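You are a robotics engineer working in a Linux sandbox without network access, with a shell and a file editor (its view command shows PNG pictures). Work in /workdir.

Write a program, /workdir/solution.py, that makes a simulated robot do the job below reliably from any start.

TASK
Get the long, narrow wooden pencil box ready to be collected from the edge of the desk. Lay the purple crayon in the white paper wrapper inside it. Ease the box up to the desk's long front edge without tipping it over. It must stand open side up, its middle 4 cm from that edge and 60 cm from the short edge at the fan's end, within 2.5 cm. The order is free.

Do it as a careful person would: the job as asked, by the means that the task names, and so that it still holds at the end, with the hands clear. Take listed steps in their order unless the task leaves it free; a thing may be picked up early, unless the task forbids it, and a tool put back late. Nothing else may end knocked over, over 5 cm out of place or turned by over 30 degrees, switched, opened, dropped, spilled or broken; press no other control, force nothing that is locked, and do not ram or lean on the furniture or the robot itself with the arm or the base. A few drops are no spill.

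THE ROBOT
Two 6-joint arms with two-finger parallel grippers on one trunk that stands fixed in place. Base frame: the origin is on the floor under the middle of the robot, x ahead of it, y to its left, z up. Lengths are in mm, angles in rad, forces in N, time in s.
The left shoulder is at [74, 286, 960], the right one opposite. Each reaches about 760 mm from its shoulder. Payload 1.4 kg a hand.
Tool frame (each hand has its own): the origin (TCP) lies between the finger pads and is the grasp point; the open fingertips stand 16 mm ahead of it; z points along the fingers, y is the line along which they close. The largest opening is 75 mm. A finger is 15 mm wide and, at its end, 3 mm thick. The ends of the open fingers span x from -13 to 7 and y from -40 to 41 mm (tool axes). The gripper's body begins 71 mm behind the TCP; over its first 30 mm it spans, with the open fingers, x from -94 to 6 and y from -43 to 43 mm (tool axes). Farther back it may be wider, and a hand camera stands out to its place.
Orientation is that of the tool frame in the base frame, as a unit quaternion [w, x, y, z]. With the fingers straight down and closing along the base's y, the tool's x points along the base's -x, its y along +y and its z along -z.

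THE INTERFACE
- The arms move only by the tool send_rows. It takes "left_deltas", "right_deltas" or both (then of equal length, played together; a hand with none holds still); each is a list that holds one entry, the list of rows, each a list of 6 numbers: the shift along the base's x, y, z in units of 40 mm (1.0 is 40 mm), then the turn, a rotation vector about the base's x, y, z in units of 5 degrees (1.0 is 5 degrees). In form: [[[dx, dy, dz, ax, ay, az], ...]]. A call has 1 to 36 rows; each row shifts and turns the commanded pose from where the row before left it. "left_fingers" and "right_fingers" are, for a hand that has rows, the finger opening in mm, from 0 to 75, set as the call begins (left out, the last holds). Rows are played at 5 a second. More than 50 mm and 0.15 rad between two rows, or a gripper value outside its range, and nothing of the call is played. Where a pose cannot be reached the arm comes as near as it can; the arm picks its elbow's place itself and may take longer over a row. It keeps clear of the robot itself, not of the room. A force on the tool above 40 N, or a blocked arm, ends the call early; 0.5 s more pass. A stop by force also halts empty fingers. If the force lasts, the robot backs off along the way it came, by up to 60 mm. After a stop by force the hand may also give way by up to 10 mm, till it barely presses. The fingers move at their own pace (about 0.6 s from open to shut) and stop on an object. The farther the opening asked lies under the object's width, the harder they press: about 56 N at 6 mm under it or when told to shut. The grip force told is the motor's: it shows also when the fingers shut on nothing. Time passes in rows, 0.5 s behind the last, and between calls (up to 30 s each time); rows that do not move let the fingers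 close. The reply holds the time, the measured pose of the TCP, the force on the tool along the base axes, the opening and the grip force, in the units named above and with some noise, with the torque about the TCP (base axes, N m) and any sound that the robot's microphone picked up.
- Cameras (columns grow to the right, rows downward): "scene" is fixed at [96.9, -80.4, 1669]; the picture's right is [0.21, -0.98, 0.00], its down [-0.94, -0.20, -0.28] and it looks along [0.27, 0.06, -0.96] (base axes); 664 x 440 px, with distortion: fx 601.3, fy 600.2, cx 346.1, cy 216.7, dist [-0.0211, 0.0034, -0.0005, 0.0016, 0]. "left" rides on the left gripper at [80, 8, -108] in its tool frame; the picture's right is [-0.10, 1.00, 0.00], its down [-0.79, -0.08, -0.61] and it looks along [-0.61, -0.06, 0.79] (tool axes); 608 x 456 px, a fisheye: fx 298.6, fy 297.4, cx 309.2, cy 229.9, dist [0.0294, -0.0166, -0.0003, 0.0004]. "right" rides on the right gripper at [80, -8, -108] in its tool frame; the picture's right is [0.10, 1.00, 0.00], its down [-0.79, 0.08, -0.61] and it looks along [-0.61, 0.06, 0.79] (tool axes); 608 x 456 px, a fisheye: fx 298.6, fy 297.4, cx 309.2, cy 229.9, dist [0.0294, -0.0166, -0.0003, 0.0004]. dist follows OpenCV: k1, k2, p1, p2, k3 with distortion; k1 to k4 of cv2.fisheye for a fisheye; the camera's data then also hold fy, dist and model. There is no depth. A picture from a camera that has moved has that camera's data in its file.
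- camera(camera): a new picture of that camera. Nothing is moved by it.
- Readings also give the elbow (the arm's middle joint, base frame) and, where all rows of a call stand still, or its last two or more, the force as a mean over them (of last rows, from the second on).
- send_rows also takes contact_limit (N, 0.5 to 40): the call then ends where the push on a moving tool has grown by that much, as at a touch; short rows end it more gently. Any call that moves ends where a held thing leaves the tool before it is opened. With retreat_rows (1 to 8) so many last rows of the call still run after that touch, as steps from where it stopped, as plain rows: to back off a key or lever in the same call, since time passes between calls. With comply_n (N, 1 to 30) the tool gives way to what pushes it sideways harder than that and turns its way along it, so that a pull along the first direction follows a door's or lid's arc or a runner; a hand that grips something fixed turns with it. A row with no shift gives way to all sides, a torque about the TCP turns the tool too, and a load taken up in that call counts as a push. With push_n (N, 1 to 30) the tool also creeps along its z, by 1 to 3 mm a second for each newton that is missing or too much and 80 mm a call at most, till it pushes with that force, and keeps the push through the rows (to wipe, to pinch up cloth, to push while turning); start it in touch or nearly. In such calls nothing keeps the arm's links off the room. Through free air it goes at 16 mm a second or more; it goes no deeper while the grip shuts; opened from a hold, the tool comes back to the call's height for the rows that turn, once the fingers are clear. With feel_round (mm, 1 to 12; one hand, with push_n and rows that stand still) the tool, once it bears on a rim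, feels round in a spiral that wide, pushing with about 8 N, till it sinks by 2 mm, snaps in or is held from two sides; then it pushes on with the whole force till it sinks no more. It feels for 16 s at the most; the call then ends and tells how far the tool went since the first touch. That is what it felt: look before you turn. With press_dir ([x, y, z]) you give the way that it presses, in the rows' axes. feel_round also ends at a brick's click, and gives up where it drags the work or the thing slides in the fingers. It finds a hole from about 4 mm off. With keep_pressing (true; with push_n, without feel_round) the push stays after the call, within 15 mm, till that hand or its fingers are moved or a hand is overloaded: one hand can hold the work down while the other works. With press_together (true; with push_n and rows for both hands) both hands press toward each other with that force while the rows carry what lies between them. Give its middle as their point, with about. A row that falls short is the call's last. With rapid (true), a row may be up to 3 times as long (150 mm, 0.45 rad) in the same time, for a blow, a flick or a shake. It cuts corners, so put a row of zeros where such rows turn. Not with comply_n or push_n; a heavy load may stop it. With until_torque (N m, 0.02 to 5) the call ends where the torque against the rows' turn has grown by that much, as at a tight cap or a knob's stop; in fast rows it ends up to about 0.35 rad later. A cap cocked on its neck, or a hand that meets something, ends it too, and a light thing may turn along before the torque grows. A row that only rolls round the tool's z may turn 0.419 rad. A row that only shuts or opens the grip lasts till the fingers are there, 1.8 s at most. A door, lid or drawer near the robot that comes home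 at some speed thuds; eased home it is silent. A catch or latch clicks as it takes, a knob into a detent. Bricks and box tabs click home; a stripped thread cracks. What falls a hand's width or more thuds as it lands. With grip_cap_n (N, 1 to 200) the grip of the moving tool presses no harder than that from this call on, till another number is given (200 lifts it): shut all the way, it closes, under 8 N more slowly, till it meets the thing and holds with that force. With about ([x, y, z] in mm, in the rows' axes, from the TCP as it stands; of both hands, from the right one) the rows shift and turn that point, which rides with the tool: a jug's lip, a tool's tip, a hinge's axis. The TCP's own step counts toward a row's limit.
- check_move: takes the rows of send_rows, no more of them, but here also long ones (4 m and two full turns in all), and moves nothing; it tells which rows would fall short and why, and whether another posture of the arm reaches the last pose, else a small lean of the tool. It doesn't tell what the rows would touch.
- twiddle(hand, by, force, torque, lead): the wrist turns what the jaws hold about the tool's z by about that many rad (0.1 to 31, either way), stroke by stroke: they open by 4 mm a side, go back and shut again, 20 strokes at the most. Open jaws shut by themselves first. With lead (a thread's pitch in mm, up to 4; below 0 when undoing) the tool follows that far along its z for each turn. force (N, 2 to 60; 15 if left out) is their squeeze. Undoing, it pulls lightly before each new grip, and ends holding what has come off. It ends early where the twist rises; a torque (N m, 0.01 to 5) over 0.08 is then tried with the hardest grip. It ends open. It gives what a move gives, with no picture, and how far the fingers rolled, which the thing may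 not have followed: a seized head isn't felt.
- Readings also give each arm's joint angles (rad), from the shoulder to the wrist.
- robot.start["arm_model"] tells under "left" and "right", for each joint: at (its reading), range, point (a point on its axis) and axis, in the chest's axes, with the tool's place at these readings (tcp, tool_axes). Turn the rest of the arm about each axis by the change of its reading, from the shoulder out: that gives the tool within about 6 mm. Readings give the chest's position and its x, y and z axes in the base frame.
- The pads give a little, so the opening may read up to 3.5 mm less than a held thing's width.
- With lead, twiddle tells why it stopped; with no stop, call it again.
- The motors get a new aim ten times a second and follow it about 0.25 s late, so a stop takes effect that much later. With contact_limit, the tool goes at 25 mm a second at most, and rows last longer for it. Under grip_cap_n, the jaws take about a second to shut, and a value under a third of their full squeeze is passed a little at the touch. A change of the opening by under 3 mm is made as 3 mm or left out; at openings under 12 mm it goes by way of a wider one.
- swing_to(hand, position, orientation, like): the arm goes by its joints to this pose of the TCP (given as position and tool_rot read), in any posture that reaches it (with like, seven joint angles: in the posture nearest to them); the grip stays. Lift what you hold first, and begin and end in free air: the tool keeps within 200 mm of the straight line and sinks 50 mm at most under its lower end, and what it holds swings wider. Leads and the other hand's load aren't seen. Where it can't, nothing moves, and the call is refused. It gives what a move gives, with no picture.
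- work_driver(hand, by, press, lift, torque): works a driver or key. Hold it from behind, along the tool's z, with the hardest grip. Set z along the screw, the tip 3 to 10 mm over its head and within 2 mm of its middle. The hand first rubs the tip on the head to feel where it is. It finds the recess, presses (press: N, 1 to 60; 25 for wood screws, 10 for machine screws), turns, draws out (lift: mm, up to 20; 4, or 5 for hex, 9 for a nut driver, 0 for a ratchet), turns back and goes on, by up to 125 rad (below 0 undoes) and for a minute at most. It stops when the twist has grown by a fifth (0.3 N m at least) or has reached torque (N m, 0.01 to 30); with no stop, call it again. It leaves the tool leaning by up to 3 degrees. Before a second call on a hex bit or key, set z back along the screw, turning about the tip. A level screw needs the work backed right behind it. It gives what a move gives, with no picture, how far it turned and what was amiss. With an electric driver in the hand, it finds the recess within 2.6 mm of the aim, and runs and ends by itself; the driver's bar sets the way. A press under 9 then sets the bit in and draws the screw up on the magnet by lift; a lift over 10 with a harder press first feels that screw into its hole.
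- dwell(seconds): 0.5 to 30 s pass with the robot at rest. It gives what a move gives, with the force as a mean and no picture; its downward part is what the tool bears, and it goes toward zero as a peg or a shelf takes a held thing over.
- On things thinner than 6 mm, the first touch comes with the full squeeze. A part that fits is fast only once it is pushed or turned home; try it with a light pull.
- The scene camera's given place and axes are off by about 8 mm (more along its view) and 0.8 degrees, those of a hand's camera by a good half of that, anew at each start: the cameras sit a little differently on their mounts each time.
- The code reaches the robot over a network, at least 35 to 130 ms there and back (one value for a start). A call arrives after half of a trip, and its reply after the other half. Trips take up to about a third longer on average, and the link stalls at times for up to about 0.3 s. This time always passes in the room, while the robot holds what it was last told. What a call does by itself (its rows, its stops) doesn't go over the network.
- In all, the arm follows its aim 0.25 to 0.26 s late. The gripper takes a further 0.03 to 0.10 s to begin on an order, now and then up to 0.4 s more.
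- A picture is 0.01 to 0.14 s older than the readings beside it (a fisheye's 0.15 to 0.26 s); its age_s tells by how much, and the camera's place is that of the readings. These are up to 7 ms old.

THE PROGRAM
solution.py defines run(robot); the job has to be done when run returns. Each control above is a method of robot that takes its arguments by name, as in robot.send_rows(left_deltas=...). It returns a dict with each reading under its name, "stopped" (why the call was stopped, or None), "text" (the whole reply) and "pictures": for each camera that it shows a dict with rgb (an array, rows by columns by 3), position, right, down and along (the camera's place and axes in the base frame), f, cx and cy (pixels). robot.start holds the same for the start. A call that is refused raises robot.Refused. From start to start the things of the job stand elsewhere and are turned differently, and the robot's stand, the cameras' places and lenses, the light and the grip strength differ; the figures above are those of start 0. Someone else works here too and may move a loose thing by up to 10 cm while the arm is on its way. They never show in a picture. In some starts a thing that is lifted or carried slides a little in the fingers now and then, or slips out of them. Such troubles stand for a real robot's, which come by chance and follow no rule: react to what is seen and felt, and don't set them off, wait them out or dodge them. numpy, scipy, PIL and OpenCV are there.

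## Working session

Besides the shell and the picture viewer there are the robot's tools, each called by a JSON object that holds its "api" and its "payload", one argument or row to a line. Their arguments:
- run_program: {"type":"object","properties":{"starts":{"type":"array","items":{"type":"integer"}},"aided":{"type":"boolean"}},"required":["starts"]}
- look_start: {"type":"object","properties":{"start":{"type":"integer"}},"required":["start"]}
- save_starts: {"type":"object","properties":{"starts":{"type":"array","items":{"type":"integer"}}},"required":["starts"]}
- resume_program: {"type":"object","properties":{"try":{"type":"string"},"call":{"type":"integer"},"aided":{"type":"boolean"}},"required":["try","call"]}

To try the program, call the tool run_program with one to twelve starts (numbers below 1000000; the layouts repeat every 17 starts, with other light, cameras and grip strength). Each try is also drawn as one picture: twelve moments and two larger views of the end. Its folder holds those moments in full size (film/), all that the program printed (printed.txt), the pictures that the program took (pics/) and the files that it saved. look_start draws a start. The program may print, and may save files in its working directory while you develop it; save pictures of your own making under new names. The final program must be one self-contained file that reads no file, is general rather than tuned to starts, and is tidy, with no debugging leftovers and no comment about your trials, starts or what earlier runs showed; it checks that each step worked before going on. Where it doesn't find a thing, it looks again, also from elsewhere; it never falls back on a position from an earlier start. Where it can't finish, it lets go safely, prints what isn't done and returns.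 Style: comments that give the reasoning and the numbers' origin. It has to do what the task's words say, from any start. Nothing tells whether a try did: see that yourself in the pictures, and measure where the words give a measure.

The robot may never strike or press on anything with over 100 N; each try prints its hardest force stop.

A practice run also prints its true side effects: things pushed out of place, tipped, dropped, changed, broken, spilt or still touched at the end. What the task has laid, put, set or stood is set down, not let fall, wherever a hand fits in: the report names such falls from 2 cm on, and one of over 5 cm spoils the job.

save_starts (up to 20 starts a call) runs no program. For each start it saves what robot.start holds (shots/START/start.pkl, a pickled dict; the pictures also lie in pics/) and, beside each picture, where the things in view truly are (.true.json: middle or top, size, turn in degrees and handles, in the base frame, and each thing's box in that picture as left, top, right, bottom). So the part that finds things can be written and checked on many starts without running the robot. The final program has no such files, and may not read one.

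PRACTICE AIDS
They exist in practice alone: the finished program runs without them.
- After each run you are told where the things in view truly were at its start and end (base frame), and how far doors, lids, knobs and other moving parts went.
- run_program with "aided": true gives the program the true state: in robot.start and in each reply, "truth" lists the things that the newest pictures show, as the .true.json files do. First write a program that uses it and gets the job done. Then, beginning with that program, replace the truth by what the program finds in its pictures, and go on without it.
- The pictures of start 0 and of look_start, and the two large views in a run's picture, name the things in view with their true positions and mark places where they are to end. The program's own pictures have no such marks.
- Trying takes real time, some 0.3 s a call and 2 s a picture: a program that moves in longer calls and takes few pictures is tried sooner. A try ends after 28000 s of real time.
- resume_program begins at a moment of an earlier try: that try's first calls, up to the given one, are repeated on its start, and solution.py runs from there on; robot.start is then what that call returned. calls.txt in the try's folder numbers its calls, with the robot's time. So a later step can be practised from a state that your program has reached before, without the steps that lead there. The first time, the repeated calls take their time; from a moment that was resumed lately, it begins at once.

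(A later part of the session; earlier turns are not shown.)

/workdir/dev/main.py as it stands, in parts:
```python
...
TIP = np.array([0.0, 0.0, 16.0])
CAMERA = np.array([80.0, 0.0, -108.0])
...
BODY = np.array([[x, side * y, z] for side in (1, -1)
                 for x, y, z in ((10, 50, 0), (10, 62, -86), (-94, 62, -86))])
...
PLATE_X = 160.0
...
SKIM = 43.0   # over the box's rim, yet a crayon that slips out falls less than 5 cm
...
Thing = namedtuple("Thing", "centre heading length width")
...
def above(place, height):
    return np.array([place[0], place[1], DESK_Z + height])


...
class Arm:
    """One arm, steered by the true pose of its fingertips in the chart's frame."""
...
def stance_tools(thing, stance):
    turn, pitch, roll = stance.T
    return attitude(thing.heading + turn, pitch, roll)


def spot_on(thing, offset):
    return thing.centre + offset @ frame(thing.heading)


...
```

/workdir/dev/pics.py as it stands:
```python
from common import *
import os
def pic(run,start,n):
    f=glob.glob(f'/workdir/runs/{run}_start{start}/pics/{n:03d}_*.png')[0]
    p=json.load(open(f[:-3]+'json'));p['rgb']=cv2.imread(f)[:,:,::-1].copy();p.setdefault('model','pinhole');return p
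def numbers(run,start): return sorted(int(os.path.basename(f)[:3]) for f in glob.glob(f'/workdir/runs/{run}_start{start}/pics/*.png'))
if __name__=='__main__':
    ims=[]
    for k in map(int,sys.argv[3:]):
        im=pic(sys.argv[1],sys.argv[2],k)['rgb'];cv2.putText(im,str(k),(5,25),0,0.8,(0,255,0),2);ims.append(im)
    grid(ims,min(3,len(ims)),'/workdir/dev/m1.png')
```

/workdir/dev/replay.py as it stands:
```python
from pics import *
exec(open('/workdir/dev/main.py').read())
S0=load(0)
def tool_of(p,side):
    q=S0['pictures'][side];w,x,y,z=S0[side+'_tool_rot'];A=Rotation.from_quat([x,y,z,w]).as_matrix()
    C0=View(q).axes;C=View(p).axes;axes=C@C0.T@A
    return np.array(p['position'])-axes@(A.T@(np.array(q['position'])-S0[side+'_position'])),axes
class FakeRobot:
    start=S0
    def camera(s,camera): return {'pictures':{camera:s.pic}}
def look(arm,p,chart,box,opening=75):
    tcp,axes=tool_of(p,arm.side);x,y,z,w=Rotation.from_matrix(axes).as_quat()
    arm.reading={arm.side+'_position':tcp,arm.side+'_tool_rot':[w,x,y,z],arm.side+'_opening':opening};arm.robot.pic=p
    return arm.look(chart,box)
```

```bash
cd /workdir/dev; cat > t28.py <<'E'
from replay import *
np.set_printoptions(precision=2,suppress=True,linewidth=200)
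arms=[Arm(FakeRobot(),s) for s in('left','right')];print(arms[0].chain.range.T,arms[0].chain.point)
for c in ((178,263),(152,251),(152,113),(123,222),(123,142),(112,182)):
    cr=Thing(np.array(c,float),np.radians(125),92,8);spot=spot_on(cr,np.array([-36,0]))
    for name,sk,ro in (('now',30,20),('skew60',60,20),('roll30',30,30),('hook',90,45)):
        st=np.radians([(t+s,p,r) for t in(0,180) for s in range(-sk,sk+1,15) for p in range(-30,46,10) for r in range(-ro,ro+1,10 if ro<45 else 15)]);o=''
        tools=stance_tools(cr,st);ok0=(((np.vstack([BODY[[1,2,4,5]],CAMERA])-TIP)@tools[:,2].T).min(0)>30)
        for arm in arms:
            fp=spot[0]+(tools[:,0]@(np.vstack([BODY[[1,2,4,5]],CAMERA])-TIP).T).min(1)-PLATE_X
            room=np.minimum(arm.chain.room(above(spot,0),tools),arm.chain.room(above(spot,SKIM),tools));v=np.where((room>0.1)&ok0,fp,-999);i=v.argmax()
            o+=' %s %4.0f %s'%(arm.side[0],v[i],np.degrees(st[i]).round())
        print(c,spot.round(),name,o)
E
python3 t28.py
```

```text
[[-2.58 -1.54  0.03 -1.54  0.03 -2.06]
 [ 3.02  2.06  3.05  1.54  3.11  2.06]] [[  59.9  299.9  919.2]
 [  74.3  286.   960.1]
 [ 127.4  234.8 1213.6]
 [ 308.8   59.9 1224.4]
 [ 338.    31.8 1151. ]
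 [ 310.    58.9 1115.1]]
(178, 263) [199. 234.] now  l   43 [195. -20. -20.] r   31 [195. -30.   0.]
(178, 263) [199. 234.] skew60  l   43 [195. -20. -20.] r   31 [195. -30.   0.]
(178, 263) [199. 234.] roll30  l   43 [195. -20. -20.] r   47 [-15.  40.  30.]
(178, 263) [199. 234.] hook  l   50 [120.  40. -30.] r   47 [-15.  40.  30.]
(152, 251) [173. 222.] now  l   17 [195. -20. -20.] r    6 [210. -30.   0.]
(152, 251) [173. 222.] skew60  l   17 [195. -20. -20.] r    6 [210. -30.   0.]
(152, 251) [173. 222.] roll30  l   17 [195. -20. -20.] r   21 [-15.  40.  30.]
(152, 251) [173. 222.] hook  l   24 [120.  40. -30.] r   21 [-15.  40.  30.]
(152, 113) [173.  84.] now  l   17 [195. -20. -20.] r   17 [195. -20. -20.]
(152, 113) [173.  84.] skew60  l   17 [195. -20. -20.] r   17 [195. -20. -20.]
(152, 113) [173.  84.] roll30  l   17 [195. -20. -20.] r   22 [ 0. 40. 30.]
(152, 113) [173.  84.] hook  l   24 [120.  40. -30.] r   22 [ 0. 40. 30.]
(123, 222) [144. 193.] now  l  -12 [195. -20. -20.] r  -23 [210. -30.   0.]
(123, 222) [144. 193.] skew60  l  -12 [195. -20. -20.] r  -23 [210. -30.   0.]
(123, 222) [144. 193.] roll30  l  -12 [195. -20. -20.] r   -7 [ 0. 40. 30.]
(123, 222) [144. 193.] hook  l   -5 [120.  40. -30.] r   -7 [ 0. 40. 30.]
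(123, 142) [144. 113.] now  l  -12 [195. -20. -20.] r  -12 [195. -20. -20.]
(123, 142) [144. 113.] skew60  l  -12 [195. -20. -20.] r  -12 [195. -20. -20.]
(123, 142) [144. 113.] roll30  l  -12 [195. -20. -20.] r   -7 [ 0. 40. 30.]
(123, 142) [144. 113.] hook  l   -5 [120.  40. -30.] r   -7 [ 0. 40. 30.]
(112, 182) [133. 153.] now  l  -23 [195. -20. -20.] r  -23 [195. -20. -20.]
(112, 182) [133. 153.] skew60  l  -23 [195. -20. -20.] r  -23 [195. -20. -20.]
(112, 182) [133. 153.] roll30  l  -23 [195. -20. -20.] r  -18 [ 0. 40. 30.]
(112, 182) [133. 153.] hook  l  -16 [120.  40. -30.] r  -18 [ 0. 40. 30.]
```

```bash
cd /workdir && wc -l dev/main.py && sed -n 1,420p dev/main.py
```

```text
1187 dev/main.py
"""Lay the purple crayon in the pencil box and ease the box to the desk's front edge.

The arms' readings are off by millimetres and degrees, so all places are measured in one frame,
that of the fixed scene camera.  Its picture of the desk is the "chart".  Each picture from a
hand is matched to the wood grain in the chart, which tells where that hand truly is.

Lengths are in mm, angles in rad, forces in N.
"""
import copy
from collections import namedtuple

import cv2
import numpy as np
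from scipy.ndimage import map_coordinates
from scipy.spatial.transform import Rotation

# The task's measures: the box's middle from the front edge and from the short edge.
FROM_FRONT, FROM_END = 40.0, 600.0
# The task allows 25 mm.  The edges are measured to about 10 mm, so the box gets 8 of the rest.
CLOSE_ENOUGH = 8.0

# Sizes of the furniture and of the two things.
DESK_Z = 760.0
BOX_LENGTH, BOX_WIDTH, BOX_HEIGHT, BOX_WALL = 200.0, 60.0, 30.0, 4.0
CRAYON_LENGTH, CRAYON_WIDTH = 92.0, 8.0

# The hand, from the robot's description (tool axes).
TIP = np.array([0.0, 0.0, 16.0])
CAMERA = np.array([80.0, 0.0, -108.0])
# Corners of the open gripper with its linkage, which the robot keeps clear of its own body.
BODY = np.array([[x, side * y, z] for side in (1, -1)
                 for x, y, z in ((10, 50, 0), (10, 62, -86), (-94, 62, -86))])
# The arms stand on a plate that juts out over the desk up to x = 150; 10 more are kept clear.
PLATE_X = 160.0
# All of the desk that the arms can reach lies within this circle (middle, radius).
REACH = (np.array([370.0, 50.0]), 400)
WIDE = 75.0
STILL = [0] * 6
# A finger's outline as its own camera sees it; y counts outward from the pad.
FINGER = np.array([[-45, 0.9, -30.4], [-5.4, 0.1, 16], [6.3, 0.2, 16], [6.6, 2.7, 16],
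                   [6.4, 7.6, -11], [6.4, 24.3, -51], [9, 23.1, -62.7]])

# Heights of the fingertips above the desk.
HOVER = 95.0  # the whole crayon shows past the fingers, and tall things pass below them
SKIM = 43.0   # over the box's rim, yet a crayon that slips out falls less than 5 cm
CRAYON_OPENING = 30.0
# Light grips are plenty for a few grams of wax and a thin-walled box.
CRAYON_GRIP, BOX_GRIP = 20.0, 15.0
BUMP = 10.0   # more than the joints' friction shows as force on the way down
TOUCH = 2.0   # a press is reckoned without that friction, so it can be this light

# Weights on log (red, green, blue): yellower than the reddish desk means a thing lies there.
YELLOW = np.float32([-0.6, 1, -0.4])
GREEN, BLUE = np.float32([[0, 1, 0], [0, 0, 1]])
RED, WARM, PURPLE = np.float32([[1, -1, 0], [1, 0, -1], [0, -1, 1]])

Thing = namedtuple("Thing", "centre heading length width")
# A way to hold a thing: the spot in the thing's own axes and the hand's stance over it.
Hold = namedtuple("Hold", "cost offset stance")
# What one view of the desk's corner tells, and the arm's correction as it was taken.
Survey = namedtuple("Survey", "goal inward shift")


class Setback(Exception):
    """A step did not work; the job goes on from a new look at the desk."""


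class DeadEnd(Setback):
    """A setback that will hardly be different next time."""


# ---------------------------------------------------------------- geometry

def rot(vector):
    return Rotation.from_rotvec(vector).as_matrix()


def unit(angle):
    return np.array([np.cos(angle), np.sin(angle)])


def frame(angle):
    """Rows: the direction of this angle and the one to its left."""
    return np.array([unit(angle), unit(angle + np.pi / 2)])


def wrap(angle, period=2 * np.pi):
    return (angle + period / 2) % period - period / 2


def above(place, height):
    return np.array([place[0], place[1], DESK_Z + height])


def attitude(heading, pitch=0.0, roll=0.0):
    """Tool axes with the fingers down and the camera facing along heading.

    Pitch swings the fingertips forward, roll swings them to the left.
    """
    angles = np.stack(np.broadcast_arrays(heading, roll, -np.asarray(pitch)), -1)
    return Rotation.from_euler("ZXY", angles).as_matrix() @ np.diag([-1.0, 1, -1])


def angles_of(axes):
    heading, roll, dip = Rotation.from_matrix(axes @ np.diag([-1.0, 1, -1])).as_euler("ZXY")
    return np.array([heading, -dip, roll])


def angle_between(axes, other):
    return Rotation.from_matrix(axes @ other.T).magnitude()


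def outline(thing):
    """Points along both long sides of a thing."""
    steps = [[a * thing.length, b * thing.width] for a in np.linspace(-0.5, 0.5, 7)
             for b in (-0.5, 0.5)]
    return thing.centre + np.array(steps) @ frame(thing.heading)


def gaps(points, thing):
    """How far each point lies outside the thing's footprint; below 0 within it."""
    local = np.abs((points - thing.centre) @ frame(thing.heading).T)
    return (local - [thing.length / 2, thing.width / 2]).max(-1)


def lies_in(crayon, box):
    # Against the wall it is 4 mm within the footprint from inside, 8 mm beyond it from outside.
    return gaps(outline(crayon), box).max() < 2


# ---------------------------------------------------------------- pictures

def blur(image, sigma):
    return cv2.GaussianBlur(image, (0, 0), sigma)


class Grid:
    """A level raster whose columns run along a heading and whose rows run to its left."""

    def __init__(self, centre, heading, half_length, half_width, step):
        self.centre, self.heading, self.step = np.array(centre[:2], float), heading, step
        self.along = step * np.arange(-round(half_length / step), round(half_length / step) + 1)
        self.across = step * np.arange(-round(half_width / step), round(half_width / step) + 1)

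    def place(self, row, column):
        local = np.stack([self.along[column], self.across[row]], -1)
        return self.centre + local @ frame(self.heading)

    def points(self, z):
        places = self.place(*np.indices((len(self.across), len(self.along))))
        return np.dstack([places, np.full(places.shape[:2], z)])


class View:
    """A picture with its camera's pose."""

    def __init__(self, picture):
        self.lens = picture
        self.rgb = picture["rgb"].astype(np.float32)
        self.free = np.ones(self.rgb.shape[:2], np.float32)
        self.position = np.array(picture["position"], float)
        axes = np.array([picture[name] for name in ("right", "down", "along")]).T
        self.axes = Rotation.from_matrix(axes).as_matrix()

    @property
    def height(self):
        return self.position[2] - DESK_Z

    def moved(self, shift, turn=np.eye(3)):
        other = copy.copy(self)
        other.position, other.axes = self.position + shift, turn @ self.axes
        return other

    def project(self, points):
        """Pixels of these points by OpenCV's lens models; far outside where the lens ends."""
        x, y, z = np.moveaxis((points - self.position) @ self.axes, -1, 0)
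        k = self.lens["dist"]
        if self.lens["model"] == "fisheye":
            r = np.hypot(x, y) + 1e-9
            t = np.arctan2(r, z)
            s = t * np.polyval([k[3], k[2], k[1], k[0], 1], t * t) / r
            a, b, seen = x * s, y * s, t < np.radians(59.5)  # the image circle's rim
        else:
            x, y = x / np.maximum(z, 1), y / np.maximum(z, 1)
            r2 = x * x + y * y
            s = np.polyval([k[4], k[1], k[0], 1], r2)
            a = x * s + 2 * k[2] * x * y + k[3] * (r2 + 2 * x * x)
            b = y * s + 2 * k[3] * x * y + k[2] * (r2 + 2 * y * y)
            seen = r2 < 1.5
        pixels = np.stack([self.lens["cx"] + self.lens["f"] * a,
                           self.lens["cy"] + self.lens["fy"] * b], -1)
        return np.where(seen[..., None], pixels, -1000.0)

    def flatten(self, grid, z):
        """The plane at z seen from straight above, and where it is in view.

        The colours are logarithms, so their differences ignore brightness and colour cast.
        """
        pixels = self.project(grid.points(z)).astype(np.float32)
        cell = grid.step * self.lens["f"] / (self.position[2] - z)
        rgb = cv2.remap(blur(self.rgb, 0.3 * max(cell, 1)), pixels, None, cv2.INTER_LINEAR)
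        return np.log(rgb + 10), cv2.remap(self.free, pixels, None, cv2.INTER_LINEAR) > 0.99

    def layers(self, grid, near):
        """Two masks of the flattened desk: its bare wood, and what lies on it."""
        sample, free = self.flatten(Grid(near, 0, 200, 200, 5), DESK_Z)
        hues = (sample @ YELLOW)[free & (sample[..., 0] > sample[..., 2] + 0.15)]
        wood = np.percentile(hues, 25) if hues.size else np.inf
        image, free = self.flatten(grid, DESK_Z)
        # The grain's own hue varies by less than 0.1; the 8 mm border takes in shadows.
        covered = free & (blur(image @ YELLOW, 4 / grid.step) > wood + 0.11)
        border = np.ones((2 * int(8 / grid.step) + 1,) * 2, np.uint8)
        covered = cv2.dilate(covered.astype(np.uint8), border) > 0
        return free & ~covered, free & covered


def detail(image, mask, fine=0.8, coarse=4):
    """The texture between two scales (in cells) at even contrast; 0 outside the mask."""
    weight = mask.astype(np.float32)[..., None]

    def mean(sigma):
        return blur(image * weight, sigma) / (blur(weight, sigma)[..., None] + 1e-4)

    texture = (mean(fine) - mean(coarse)) * weight
    return texture / np.sqrt(blur((texture ** 2).mean(2), 2 * coarse) + 1e-4)[..., None]


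# ---------------------------------------------------------------- where a hand truly is

def finger_outline(opening, side):
    return FINGER * [1, side, 1] + [0, side * opening / 2, 0]


def mount_error(view, tcp, axes, opening):
    """How the camera sits off its stated place (tool axes), and how clearly that shows.

    The fingers' outline is shifted until the wood outside it is brighter or redder all along.
    """
    logs = blur(np.log(view.rgb + 20), 1.0)
    cues = (logs[..., 0] / 0.5, (logs[..., 0] - logs[..., 2]) / 0.35)
    points, normals = [], []
    for side in (1, -1):
        corners = tcp + finger_outline(opening, side)[:6] @ axes.T
        corners[0] = (corners[0] + corners[1]) / 2
        edges = np.diff(corners, axis=0)
        on_edges = corners[:-1] + np.linspace(0.1, 0.9, 6)[:, None, None] * edges
        tangent = view.project(on_edges + 0.01 * edges) - view.project(on_edges)
        tangent /= np.linalg.norm(tangent, axis=-1, keepdims=True)
        points.append(on_edges.reshape(-1, 3))
        normals.append((side * tangent[..., ::-1] * [1, -1]).reshape(-1, 2))
    points, normals = np.vstack(points), np.vstack(normals)

    error = np.zeros(3)
    # The mounts are off by up to about 10 mm; a coarse raster first, then a fine one.
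    for reach, step, gap in ((14, 1.4, 2.5), (2.7, 0.3, 1.2)):
        span = np.arange(-reach, reach + step / 2, step)
        trials = error + np.stack(np.meshgrid(span, span, span), -1).reshape(-1, 3)
        pixels = view.project(points - trials[:, None] @ axes.T)
        outer, inner = ((pixels + s * gap * normals).T[::-1] for s in (1, -1))
        steps = [map_coordinates(cue, outer, order=1) - map_coordinates(cue, inner, order=1)
                 for cue in cues]
        contrast = np.tanh(np.max(steps, 0)).mean(0)
        error = trials[contrast.argmax()]
    return error, contrast.max()


def mask_hand(view, tcp, axes, opening):
    """Strike the fingers and the gripper's body out of a hand's picture."""
    hidden = np.zeros(view.free.shape, np.uint8)
    for side in (1, -1):
        root = [[-40, side * (opening / 2 + 24), -66], [-60, side * opening / 2, -60]]
        corners = tcp + np.vstack([finger_outline(opening, side), root]) @ axes.T
        cv2.fillPoly(hidden, [view.project(corners).round().astype(np.int32)], 1)
    # The body fills the middle half of the picture below the fingers' roots.
    width = hidden.shape[1]
    hidden[int(view.project(tcp + axes @ [9, 0, -62])[1]):, width // 4:-width // 4] = 1
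    view.free = 1 - cv2.dilate(hidden, np.ones((9, 9), np.uint8)).astype(np.float32)


def match_patches(view, chart, box, step, reach):
    """Points of the chart, each with a table of how well its patch fits the view around it."""
    half, margin = 12, int(reach / step)
    # Beyond this range one pixel covers more than 5 mm of the desk.
    radius = min(np.sqrt(5 * view.height * view.lens["f"]), 750)
    grid = Grid(view.position, 0, radius + reach, radius + reach, step)
    wood, covered = chart.layers(grid, box.centre)
    seen_wood, seen_covered = view.layers(grid, box.centre)
    from_box = gaps(grid.points(0)[..., :2], box)
    # Each layer is matched at its own height; cloth and paper lie about 4 mm above the wood.
    layers = [(0, wood & (from_box > 15), seen_wood)]
    if view.height > 280:
        # A far view shows too little of the grain to fix the place along it.
        layers.append((4, covered & (from_box > 25), seen_covered))
    centres = range(half + margin, len(grid.along) - half - margin, half)
    points, tables = [], []
    for height, known_mask, seen_mask in layers:
        known = detail(chart.flatten(grid, DESK_Z + height)[0], known_mask)
        seen = detail(view.flatten(grid, DESK_Z + height)[0], seen_mask)
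        pairs = ((seen, known), ((seen ** 2).sum(2), known_mask.astype(np.float32)),
                 (seen_mask.astype(np.float32), (known ** 2).sum(2)))
        for row, column in ((r, c) for r in centres for c in centres):
            patch, window = (np.s_[row - n:row + n + 1, column - n:column + n + 1]
                             for n in (half, half + margin))
            point = above(grid.place(row, column), height)
            share = min(seen_mask[patch].mean(), known_mask[patch].mean())
            if share < 0.25 or np.linalg.norm(point - view.position) > radius:
                continue
            # Correlation over the cells that both have, lest it favour more overlap.
            both, first, second = (cv2.matchTemplate(a[window], b[patch], cv2.TM_CCORR)
                                   for a, b in pairs)
            fit = both / np.sqrt(np.maximum(first * second, (0.15 * known[patch].size) ** 2))
            fit = cv2.resize(fit, None, fx=3, fy=3, interpolation=cv2.INTER_CUBIC)
            points.append(point)
            tables.append(share * np.maximum(fit, 0) ** 2)
    return np.array(points), np.array(tables)


def register(view, chart, box, doubt):
    """Correct a hand camera's pose so that its view of the desk agrees with the chart.

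    doubt scales the expected error, at 1 some 14 mm and 3 degrees on each axis.  Also gives the
    patches' mean fit.  Grain repeats itself, so a whole cloud of poses is bred towards the best.
    """
    spread = doubt * np.repeat([14, 0.055], 3)
    drift, rng = np.zeros(6), np.random.default_rng(0)
    for step, reach, width, crowd in ((5, 120 * doubt, 1.3, 1500), (3, 36, 0.4, 400),
                                      (2, 24, 0.3, 400)):
        points, tables = match_patches(view, chart, box, step, reach)
        if len(points) < 6:
            continue
        middle = (tables.shape[1] - 1) / 2

        def fits(changes):
            # Where a camera changed like this sees each point, as drawn by the unchanged one.
            rays = (points - view.position - changes[:, None, :3]) @ rot(changes[:, 3:])
            drop = (points - view.position)[:, 2:]
            drawn = view.position + rays * drop / np.minimum(rays[..., 2:], -1)
            cells = (drawn - points) * 3 / step + middle
            which = np.broadcast_to(np.arange(len(points)), cells.shape[:2])
            return map_coordinates(tables, [which, cells[..., 1], cells[..., 0]], order=1).sum(1)

        cloud = rng.normal(size=(10 * crowd, 6)) * spread * width
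        for generation in range(30):
            cost = 0.5 * (((cloud + drift) / spread) ** 2).sum(1) - fits(cloud)
            best = cloud[np.argsort(cost)[:crowd // 8]]
            a, b, c = best[rng.integers(len(best), size=(3, crowd))]
            noise = rng.normal(size=(crowd, 6)) * spread * width * 0.2 * 0.8 ** generation
            cloud = np.vstack([best, a + 0.6 * (b - c) + noise])
        agreement = fits(best[:1])[0] / len(points)
        view = view.moved(best[0, :3], rot(best[0, 3:]))
        drift += best[0]
    return view, agreement if len(points) >= 6 else 0.0


# ---------------------------------------------------------------- finding the things

class Strips:
    """Mean colours of a rectangle at a given offset from every cell; nan where it is hidden."""

    def __init__(self, image, free, step):
        weight = free.astype(np.float32)
        self.data, self.step = np.dstack([image * weight[..., None], weight]), step
        self.means = {}

    def __call__(self, colour, along, across, length, width):
        key = (*colour, length, width)
        if key not in self.means:
            size = [2 * int(side / self.step / 2) + 1 for side in (length, width)]
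            sums = cv2.blur(self.data, size, borderType=cv2.BORDER_CONSTANT)
            share = np.where(sums[..., 3] > 0.3, sums[..., 3], np.float32("nan"))
            self.means[key] = sums[..., :3] @ colour / share
        offset = np.float32([[1, 0, -along / self.step], [0, 1, -across / self.step]])
        return cv2.warpAffine(self.means[key], offset, self.data.shape[1::-1], borderValue=np.nan)


def ridge(before, rim, after):
    # The rim faces the light and is about a quarter brighter than the walls and the desk.
    return np.nan_to_num(np.tanh((rim - (before + after) / 2) / 0.25), nan=0.1)


def box_ends(strips, scale=1.0):
    end = scale * (BOX_LENGTH - BOX_WALL) / 2
    return np.array([ridge(*(strips(GREEN, s * end + d, 0, 3, 44) for d in (-4.5, 0, 4.5)))
                     for s in (1, -1)])


def box_cues(strips):
    """Up to 1 each: a bright rim on six pieces of side, on both ends, and a yellowish inside."""
    side = (BOX_WIDTH - BOX_WALL) / 2
    sides = [ridge(*(strips(GREEN, x, s * side + d, 60, 3) for d in (-4.5, 0, 4.5)))
             for s in (1, -1) for x in (-64, 0, 64)]
    inside = np.fmin(strips(YELLOW, -48, 0, 90, 44), strips(YELLOW, 48, 0, 90, 44))
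    around = ((0, 55, 200, 14), (0, -55, 200, 14), (125, 0, 14, 50), (-125, 0, 14, 50))
    yellower = np.nan_to_num([np.tanh((inside - strips(YELLOW, *s)) / 0.12) for s in around])
    return sides, box_ends(strips), yellower


def box_score(strips):
    """For close views, in which the fingers hide much of the box."""
    return sum(np.mean(cue, 0) for cue in box_cues(strips)) / 3


def whole_box_score(strips):
    """For far views.  All of the rim has to show: the note pad and the slate mimic parts of it."""
    sides, ends, yellower = box_cues(strips)
    rim = np.exp(np.log(np.vstack([sides, ends]).clip(0.03)).mean(0))
    return 0.85 * rim + 0.15 * yellower.mean(0)


def crayon_score(strips):
    """Up to 1 where 72 mm of white wrapper lie between a purple point and a purple butt.

    The cues are multiplied, since the box's rim or the desk's pale edge each show one of them.
    """
    def flanks(colour, x, length):
        return np.fmax(strips(colour, x, 8.5, length, 4), strips(colour, x, -8.5, length, 4))

    def cue(contrast, scale):
        # A part that is hidden counts as faint evidence.
        return np.nan_to_num(np.tanh(np.maximum(contrast / scale, 0.02)), nan=0.2)
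```

```bash
cd /workdir && sed -n 420,820p dev/main.py
```

```text
        return np.nan_to_num(np.tanh(np.maximum(contrast / scale, 0.02)), nan=0.2)

    def wrapper(colour):
        return strips(colour, -6, 0, 64, 4)

    thirds = (-29, -6, 17)
    bright = np.array([cue(strips(BLUE, x, 0, 22, 4) - flanks(BLUE, x, 22), 0.5) for x in thirds])
    point, butt = (np.minimum(cue(wrapper(GREEN) - strips(GREEN, x, 0, n, 4), 0.6),
                              cue(strips(PURPLE, x, 0, n, 4) - wrapper(PURPLE) + slack, 0.3))
                   for x, n, slack in ((35, 9, 0), (-44, 3, 0.2)))  # the butt is 2 pixels long
    # Whatever the colour cast, paper is less warm than 0.35 and the wood round it warmer than 0.25.
    warmest = np.fmax.reduce([strips(WARM, x, 0, 22, 4) for x in thirds])
    around = sum(strips(WARM, -6, side, 64, 4) for side in (8.5, -8.5)) / 2
    colours = np.nan_to_num([(0.75 - warmest) / 0.4, around / 0.25], nan=1).clip(0, 1).prod(0)
    return colours * np.cbrt((bright.min(0) + bright.mean(0)) / 2 * point * butt)


def search(view, height, score, size, centre, radius, headings, step):
    """The best (score, place, heading) within radius of centre."""
    best = (-np.inf, centre, 0.0)
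    for heading in headings:
        grid = Grid(centre, heading, radius + size[0], radius + size[1], step)
        scores = score(Strips(*view.flatten(grid, DESK_Z + height), step))
        scores[np.hypot(grid.along, grid.across[:, None]) > radius] = -1
        cell = np.unravel_index(scores.argmax(), scores.shape)
        if scores[cell] > best[0]:
            best = (scores[cell], grid.place(*cell), heading)
    return best


def find_box(view, near, radius, heading=None, score=whole_box_score, least=0.58):
    turns = np.radians(np.arange(-90, 90, 3.0))
    turns = turns if heading is None else heading + turns[np.abs(turns) < 0.2]
    size = (140, 70)
    _, centre, heading = search(view, BOX_HEIGHT, score, size, near, radius, turns, 2.5)
    turns = heading + np.radians(np.arange(-2.5, 2.6, 0.5))
    fit, centre, heading = search(view, BOX_HEIGHT, score, size, centre, 5, turns, 0.7)
    if fit < least:
        return None
    # With neither end in view, the picture says nothing about the place lengthwise.
    if search(view, BOX_HEIGHT, lambda strips: box_ends(strips).max(0), size, centre, 2,
              [heading], 0.7)[0] < 0.3:
        centre = centre + unit(heading) * (unit(heading) @ (near - centre))
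    return Thing(centre, heading, BOX_LENGTH, BOX_WIDTH)


def find_crayon(view, centre, radius, least=0.5):
    model = (view, CRAYON_WIDTH / 2, crayon_score, (55, 16))
    _, centre, heading = search(*model, centre, radius, np.radians(np.arange(0, 360, 6.0)), 2)
    score, centre, heading = search(*model, centre, 6,
                                    heading + np.radians(np.arange(-5, 5.1, 1)), 0.5)
    return Thing(centre, heading, CRAYON_LENGTH, CRAYON_WIDTH) if score > least else None


def chart_lift(chart, box):
    """How much higher the scene camera truly is, from the box's known length as a ruler."""
    scales = np.arange(0.96, 1.041, 0.004)
    scores = [search(chart, BOX_HEIGHT, lambda strips: box_ends(strips, scale).mean(0), (115, 30),
                     box.centre, 4, [box.heading], 0.35)[0] for scale in scales]
    return (chart.height - BOX_HEIGHT) * (1 / scales[np.argmax(scores)] - 1)


# ---------------------------------------------------------------- finding the edges

def across_grain(chart, near):
    """The heading across the desk, away from the robot: the grain runs along the long edge."""
    grid = Grid(near, 0, 170, 170, 2)
    wood, _ = chart.layers(grid, near)
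    down, right = np.gradient(detail(chart.flatten(grid, DESK_Z)[0], wood)[..., 1])
    inner = cv2.erode(wood.astype(np.uint8), np.ones((5, 5), np.uint8)) > 0
    heading = np.angle(((right + 1j * down)[inner] ** 2).sum()) / 2
    return heading if unit(heading) @ near > 0 else wrap(heading + np.pi)


def rise(profile, before, after):
    """At each index, the mean of the values after it less the mean of those before it."""
    kernel = np.repeat([-1 / before, 1 / after], [before, after])
    return np.correlate(np.pad(profile, (before, after - 1), "edge"), kernel)


def smooth_path(scores, stiffness):
    """For each row the column of the path that gathers the highest score with the least bends."""
    columns = np.arange(scores.shape[1])
    bend = stiffness * (columns - columns[:, None]) ** 2
    total, origins = scores[0], []
    for row in scores[1:]:
        origins.append((total - bend).argmax(1))
        total = row + (total - bend).max(1)
    path = [total.argmax()]
    for origin in origins[::-1]:
        path.append(origin[path[-1]])
    return np.array(path[::-1])


def rough_front(view, chart, near, inward):
    """The point of the front edge level with near, to about 15 mm."""
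    grid = Grid(near - 120 * unit(inward), inward, 220, 150, 1)
    (seen, free), (known, there) = view.flatten(grid, DESK_Z), chart.flatten(grid, DESK_Z)
    # The two views agree on the desk top and part ways on whatever lies lower.
    ours, theirs = (detail(image, free & there, 1.5, 8).mean(2) for image in (seen, known))
    agreement = (ours * theirs).sum(0) / np.sqrt((ours ** 2).sum(0) * (theirs ** 2).sum(0) + 1)
    outermost = np.maximum.accumulate(blur(agreement[None], 8)[0])
    return grid.place(len(grid.across) // 2, rise(outermost, 40, 40).argmax())


def front_edge(view, middle, inward):
    """A point and the normal of the straight line through 640 mm of the front edge's waves."""
    grid = Grid(middle, inward, 60, 320, 1)
    image, free = view.flatten(grid, DESK_Z)
    pieces = np.where(free[..., None], image, np.nan)[:-1].reshape(32, 20, -1, 3).mean(1)
    # The top is paler than the bark of its side and, unlike a glare on that bark, less red.
    paler, less_red = (np.nan_to_num([rise(piece @ colour, 6, 6) for piece in pieces])
                       for colour in (BLUE, -RED))
    steps = np.tanh(np.minimum(paler / 0.5, less_red / 0.2).clip(0))
    path = smooth_path(steps, 0.01)
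    shown = steps[np.arange(len(path)), path] > 0.15
    if shown.mean() < 0.5:
        raise Setback("the front edge does not show")
    slope, offset = np.polyfit(grid.across[10::20][shown], grid.along[path][shown], 1)
    return middle + offset * unit(inward), inward - np.arctan(slope)


def short_edge(view, front, inward):
    """The goal's foot on the fan's short edge, and that edge's heading.

    The fan stands at the right-hand end for one who faces the desk; there the wood ends for good.
    """
    best = (0.0, None, None)
    for heading in inward - np.pi / 2 + np.radians(np.arange(-9, 9.1, 1)):
        grid = Grid(front + [130, -650] @ frame(inward), heading, 400, 110, 2)
        image, free = view.flatten(grid, DESK_Z)
        warm = np.where(free, blur(image @ WARM, 1), -1)
        beyond = np.maximum.accumulate(warm[:, ::-1], 1)[:, ::-1]
        step = np.tanh((warm[:, :-4] - beyond[:, 4:]) / 0.5) * free[:, 4:]
        scores = np.maximum(step, 0).mean(0)
        if scores.max() > best[0]:
            point = grid.place(len(grid.across) // 2, scores.argmax() + 2)
            best = (scores.max(), point, heading + np.pi / 2)
    score, point, inward = best
    if score < 0.45:
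        raise Setback("the short edge does not show")
    return point - (130 - FROM_FRONT) * unit(inward), inward


def measure_goal(view, chart, near, inward):
    """The box's goal and the heading across the desk, from a view of the corner."""
    front = rough_front(view, chart, near, inward)
    # Each edge tells where to look for the other, so the pair is measured twice.
    for _ in range(2):
        end, inward = short_edge(view, front, inward)
        left = frame(inward)[1]
        # The stretch that is traced begins clear of the corner and ends past the goal.
        front, inward = front_edge(view, front + (440 - (front - end) @ left) * left, inward)
    ahead, left = frame(inward)
    return front + FROM_FRONT * ahead + (FROM_END - (front - end) @ left) * left, inward


# ---------------------------------------------------------------- the arms

class Chain:
    """An arm's joints, to tell beforehand what it reaches."""

    def __init__(self, model, chest):
        moving = [high > low for low, high in model["range"]]
        self.at, self.range, point, axis = (np.array(model[name])[moving]
                                            for name in ("at", "range", "point", "axis"))
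        self.point, self.axis = point + chest, axis / np.linalg.norm(axis, axis=1)[:, None]
        self.tool = Rotation.from_matrix(np.array(model["tool_axes"]).T).as_matrix()
        self.tip = np.array(model["tcp"]) + chest + self.tool @ TIP

    def forward(self, joints):
        turn, shift = np.tile(np.eye(3), (len(joints), 1, 1)), np.zeros((len(joints), 3))
        axes, points = [], []
        for angle, axis, point in zip((joints - self.at).T, self.axis, self.point):
            axes.append(turn @ axis)
            points.append(turn @ point + shift)
            turn = turn @ rot(angle[:, None] * axis)
            shift = points[-1] - turn @ point
        return turn @ self.tip + shift, turn @ self.tool, np.stack(axes, 1), np.stack(points, 1)

    def room(self, tips, tools):
        """For each pose, how far the tightest joint stays from its stop; -1 out of reach."""
        joints = np.tile(self.at, (len(tools), 1))
        for _ in range(30):
            # Damped least squares, with 300 mm counting as much as 1 rad.
            tip, tool, axes, points = self.forward(joints)
            miss = np.hstack([(tips - tip) / 300,
                              Rotation.from_matrix(tools @ tool.transpose(0, 2, 1)).as_rotvec()])
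            effect = np.concatenate([np.cross(axes, tip[:, None] - points) / 300, axes], 2)
            normal = effect @ effect.transpose(0, 2, 1) + 1e-3 * np.eye(6)
            step = np.linalg.solve(normal, effect @ miss[..., None])[..., 0]
            joints += step / np.maximum(1, np.abs(step).max(1, keepdims=True) / 0.4)
            joints[:, :5] = np.clip(joints[:, :5], *self.range[:5].T)
        joints[:, 5] = wrap(joints[:, 5])
        room = np.minimum(joints - self.range[:, 0], self.range[:, 1] - joints).min(1)
        return np.where(np.linalg.norm(miss, axis=1) < 0.005, room, -1)


class Arm:
    """One arm, steered by the true pose of its fingertips in the chart's frame."""

    def __init__(self, robot, side):
        self.robot, self.side, self.reading = robot, side, robot.start
        self.chain = Chain(robot.start["arm_model"][side], np.array(robot.start["chest position"]))
        self.shoulder = self.chain.point[0, :2]
        self.mount, self.mount_clarity = np.zeros(3), 0.0
        self.holding = False
        self.forget()

    def forget(self):
        """Drop the correction from reading to truth, which holds only near where it was seen."""
        self.shift, self.turn, self.seen_at = np.zeros(3), np.eye(3), None

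    @property
    def opening(self):
        return self.reading[self.side + "_opening"]

    def read_pose(self):
        w, x, y, z = self.reading[self.side + "_tool_rot"]
        axes = Rotation.from_quat([x, y, z, w]).as_matrix()
        return np.array(self.reading[self.side + "_position"]) + axes @ TIP, axes

    def pose(self):
        tip, axes = self.read_pose()
        return tip + self.shift, self.turn @ axes

    def height(self):
        return self.pose()[0][2] - DESK_Z

    def look(self, chart, box):
        """A picture from this hand in the chart's frame; it also renews the correction."""
        view = View(self.robot.camera(camera=self.side)["pictures"][self.side])
        tip, axes = self.read_pose()
        hand = (tip - axes @ TIP, axes, self.opening)
        if self.opening > WIDE - 5:
            mount, clarity = mount_error(view, *hand)
            if clarity > self.mount_clarity:
                self.mount, self.mount_clarity = mount, clarity
        view = view.moved(axes @ self.mount)
        mask_hand(view, *hand)
        lever = tip - view.position
        guesses = [(view, 1.0), (view, 1.5)]
        if self.seen_at and (np.linalg.norm(tip - self.seen_at[0]) < 120
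                             and angle_between(axes, self.seen_at[1]) < 0.3):
            guesses.insert(0, (view.moved(self.shift + lever - self.turn @ lever, self.turn), 0.4))
        for guess, doubt in guesses:
            fitted, agreement = register(guess, chart, box, doubt)
            if agreement > 0.15:
                self.turn = fitted.axes @ view.axes.T
                self.shift = fitted.position + self.turn @ lever - tip
                self.seen_at = (tip, axes)
                return fitted
        raise Setback("the hand's picture does not match the desk")

    def path(self, poses, stride):
        """Poses from here through the given ones, at most stride mm and stride / 270 rad apart."""
        def coordinates(tip, axes):
            # Headings count from the arm's own direction, so the wrist turns the way it can.
            angles = angles_of(axes)
            outward = np.arctan2(*(tip[:2] - self.shoulder)[::-1])
            return np.r_[tip, outward + wrap(angles[0] - outward), angles[1:]]

        stops = [coordinates(*self.pose())]
        for end in (coordinates(*pose) for pose in poses):
            way = end - stops[-1]
            length = max(np.linalg.norm(way[:3]), 270 * np.linalg.norm(way[3:]))
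            stops.extend(np.linspace(stops[-1], end, int(length / stride) + 2)[1:])
        stops = np.array(stops)
        return stops[:, :3], attitude(*stops[:, 3:].T)

    def rows(self, poses, stride):
        tips, tools = self.path(poses, stride)
        tools = self.turn.T @ tools
        turns = Rotation.from_matrix(tools[1:] @ tools[:-1].transpose(0, 2, 1)).as_rotvec()
        shifts = np.diff(tips - tools @ TIP, axis=0)
        return np.hstack([shifts / 40, np.degrees(turns) / 5]).tolist()

    def can_follow(self, poses):
        """Whether the robot, which also keeps clear of its own body, would play this path."""
        reply = self.robot.check_move(**{self.side + "_deltas": [self.rows(poses, 110)]})
        return self.side + " hand would fall short" not in reply

    def send(self, rows, fingers=None, **options):
        if fingers is not None:
            options[self.side + "_fingers"] = fingers
        for first in range(0, len(rows), 36):
            self.reading = self.robot.send_rows(
                **{self.side + "_deltas": [rows[first:first + 36]]}, **options)
            # Pads may read 3.5 mm under a held thing's width; well below that they hold nothing.
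            if self.holding and self.opening < 3:
                self.holding = False
                raise Setback("what the hand held has slipped out")
            if self.reading["stopped"]:
                raise Setback(f"the {self.side} arm was stopped: {self.reading['stopped']}")

    def is_at(self, tip, axes, within):
        now, tool = self.pose()
        return np.linalg.norm(now - tip) < within and angle_between(tool, axes) < 0.035

    def move(self, tip, axes, within=10.0, stride=30.0, fingers=None):
        """Go to a pose through free air; the soft joints may need several goes to get there."""
        for _ in range(4):
            self.send(self.rows([(tip, axes)], stride) + [STILL] * 2, fingers)
            if self.is_at(tip, axes, within):
                return
        if np.linalg.norm(self.pose()[0] - tip) > within + 15:
            raise Setback(f"the {self.side} arm does not get where it should")

    def creep(self, tip, axes, piece=7.0, within=3.0):
        """Keep closely to a straight line, unless something bears the hand on its way down.

        A joint that reverses stands still for up to 20 mm of command, which bends a long move.
        Short pieces, each aimed from where the last one truly ended, keep it straight.
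        """
        stops = list(zip(*self.path([(tip, axes)], piece)))[1:]
        for stop in stops + [(tip, axes)] * 3:
            self.send(self.rows([stop], piece / 2))
            borne = self.reading[self.side + "_force"][2] > BUMP
            if self.is_at(tip, axes, within) or (borne and self.pose()[0][2] > stop[0][2] + 4):
                return

    def touch_down(self, place, axes, floor):
        """Come to rest on what lies below, expected at that height; gives the height reached."""
        # Sight gives the height to about 3 mm; the rest of the way is felt.
        if self.height() > floor + 10:
            self.creep(above(place, floor + 6), axes)
        self.press_down()
        return self.height()

    def press_down(self):
        self.send([STILL] * 7, push_n=TOUCH, press_dir=[0, 0, -1])

    def set_fingers(self, opening, **options):
        self.send([STILL] * 6, opening, **options)

    def grip(self, width, force):
        self.set_fingers(0, grip_cap_n=force)
        self.holding = width - 4.5 < self.opening < width + 4
        if not self.holding:
            raise Setback("the grip missed")

    def let_go(self):
        """Set down what is held, open just enough to free it and rise straight up."""
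        tip, axes = self.pose()
        if self.holding:
            self.touch_down(tip, axes, BOX_WALL)
            self.holding = False
        if self.height() < SKIM - 8:
            self.set_fingers(min(self.opening + 18, WIDE))
            self.creep(above(tip, SKIM), axes, within=8)
        if self.height() < HOVER - 20:
            self.move(above(tip, HOVER), axes, within=25)

    def park(self):
        """Go high and to the side, out of the scene camera's view of the desk."""
        self.let_go()
        self.forget()
        side = 1 if self.side == "left" else -1
        place = np.array([250, side * 480, DESK_Z + 225])
        if np.linalg.norm(self.pose()[0] - place) > 40:
            self.move(place, attitude(0.0), within=40, fingers=WIDE)

    def strain(self, place, tools):
        """How awkward each attitude is for working at a place; inf where it cannot be held."""
        # The corrections still to come need some 20 mm and 0.12 rad to spare.
        outward = (place - self.shoulder) / np.linalg.norm(place - self.shoulder)
        tips = (above(place + 20 * outward, SKIM), above(place + 20 * outward, 0),
                above(place, HOVER))
        # The camera, too, has to pass the plate's edge on the way down.
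        from_plate = place[0] + (tools[:, 0] @ (np.vstack([BODY, CAMERA]) - TIP).T).min(1) - PLATE_X
        room = np.where(from_plate > 5, 0.35, -1.0)
        for tip in tips:
            open_ = room > 0.12
            if open_.any():
                room[open_] = np.minimum(room[open_], self.chain.room(tip, tools[open_]))
        return np.where(room > 0.12, 0.35 - room + 0.03 * np.maximum(25 - from_plate, 0), np.inf)


# Ways to hold the hand over a long thing: (turn from its axis, pitch, roll).
STANCES = np.radians([(turn, pitch, roll) for turn in (0, 180) for pitch in range(-20, 41, 10)
                      for roll in range(-20, 21, 10)])
# The crayon can also be taken askew, since it swings into line as the pads close.
SKEWED = np.vstack([STANCES + np.radians([skew, 0, 0]) for skew in range(-30, 31, 15)])


def leaning(stances):
    """The price of leaning the hand, which extends the reach but makes a grip less sure.

    A pitch of 10 degrees is best: it lifts the gripper's overhang above the neighbours.
    """
    turn, pitch, roll = stances.T
    return np.abs(wrap(turn, np.pi)) + np.abs(pitch - np.radians(10)) + 2 * np.abs(roll)


def stance_tools(thing, stance):
    turn, pitch, roll = stance.T
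    return attitude(thing.heading + turn, pitch, roll)


def spot_on(thing, offset):
    return thing.centre + offset @ frame(thing.heading)
```

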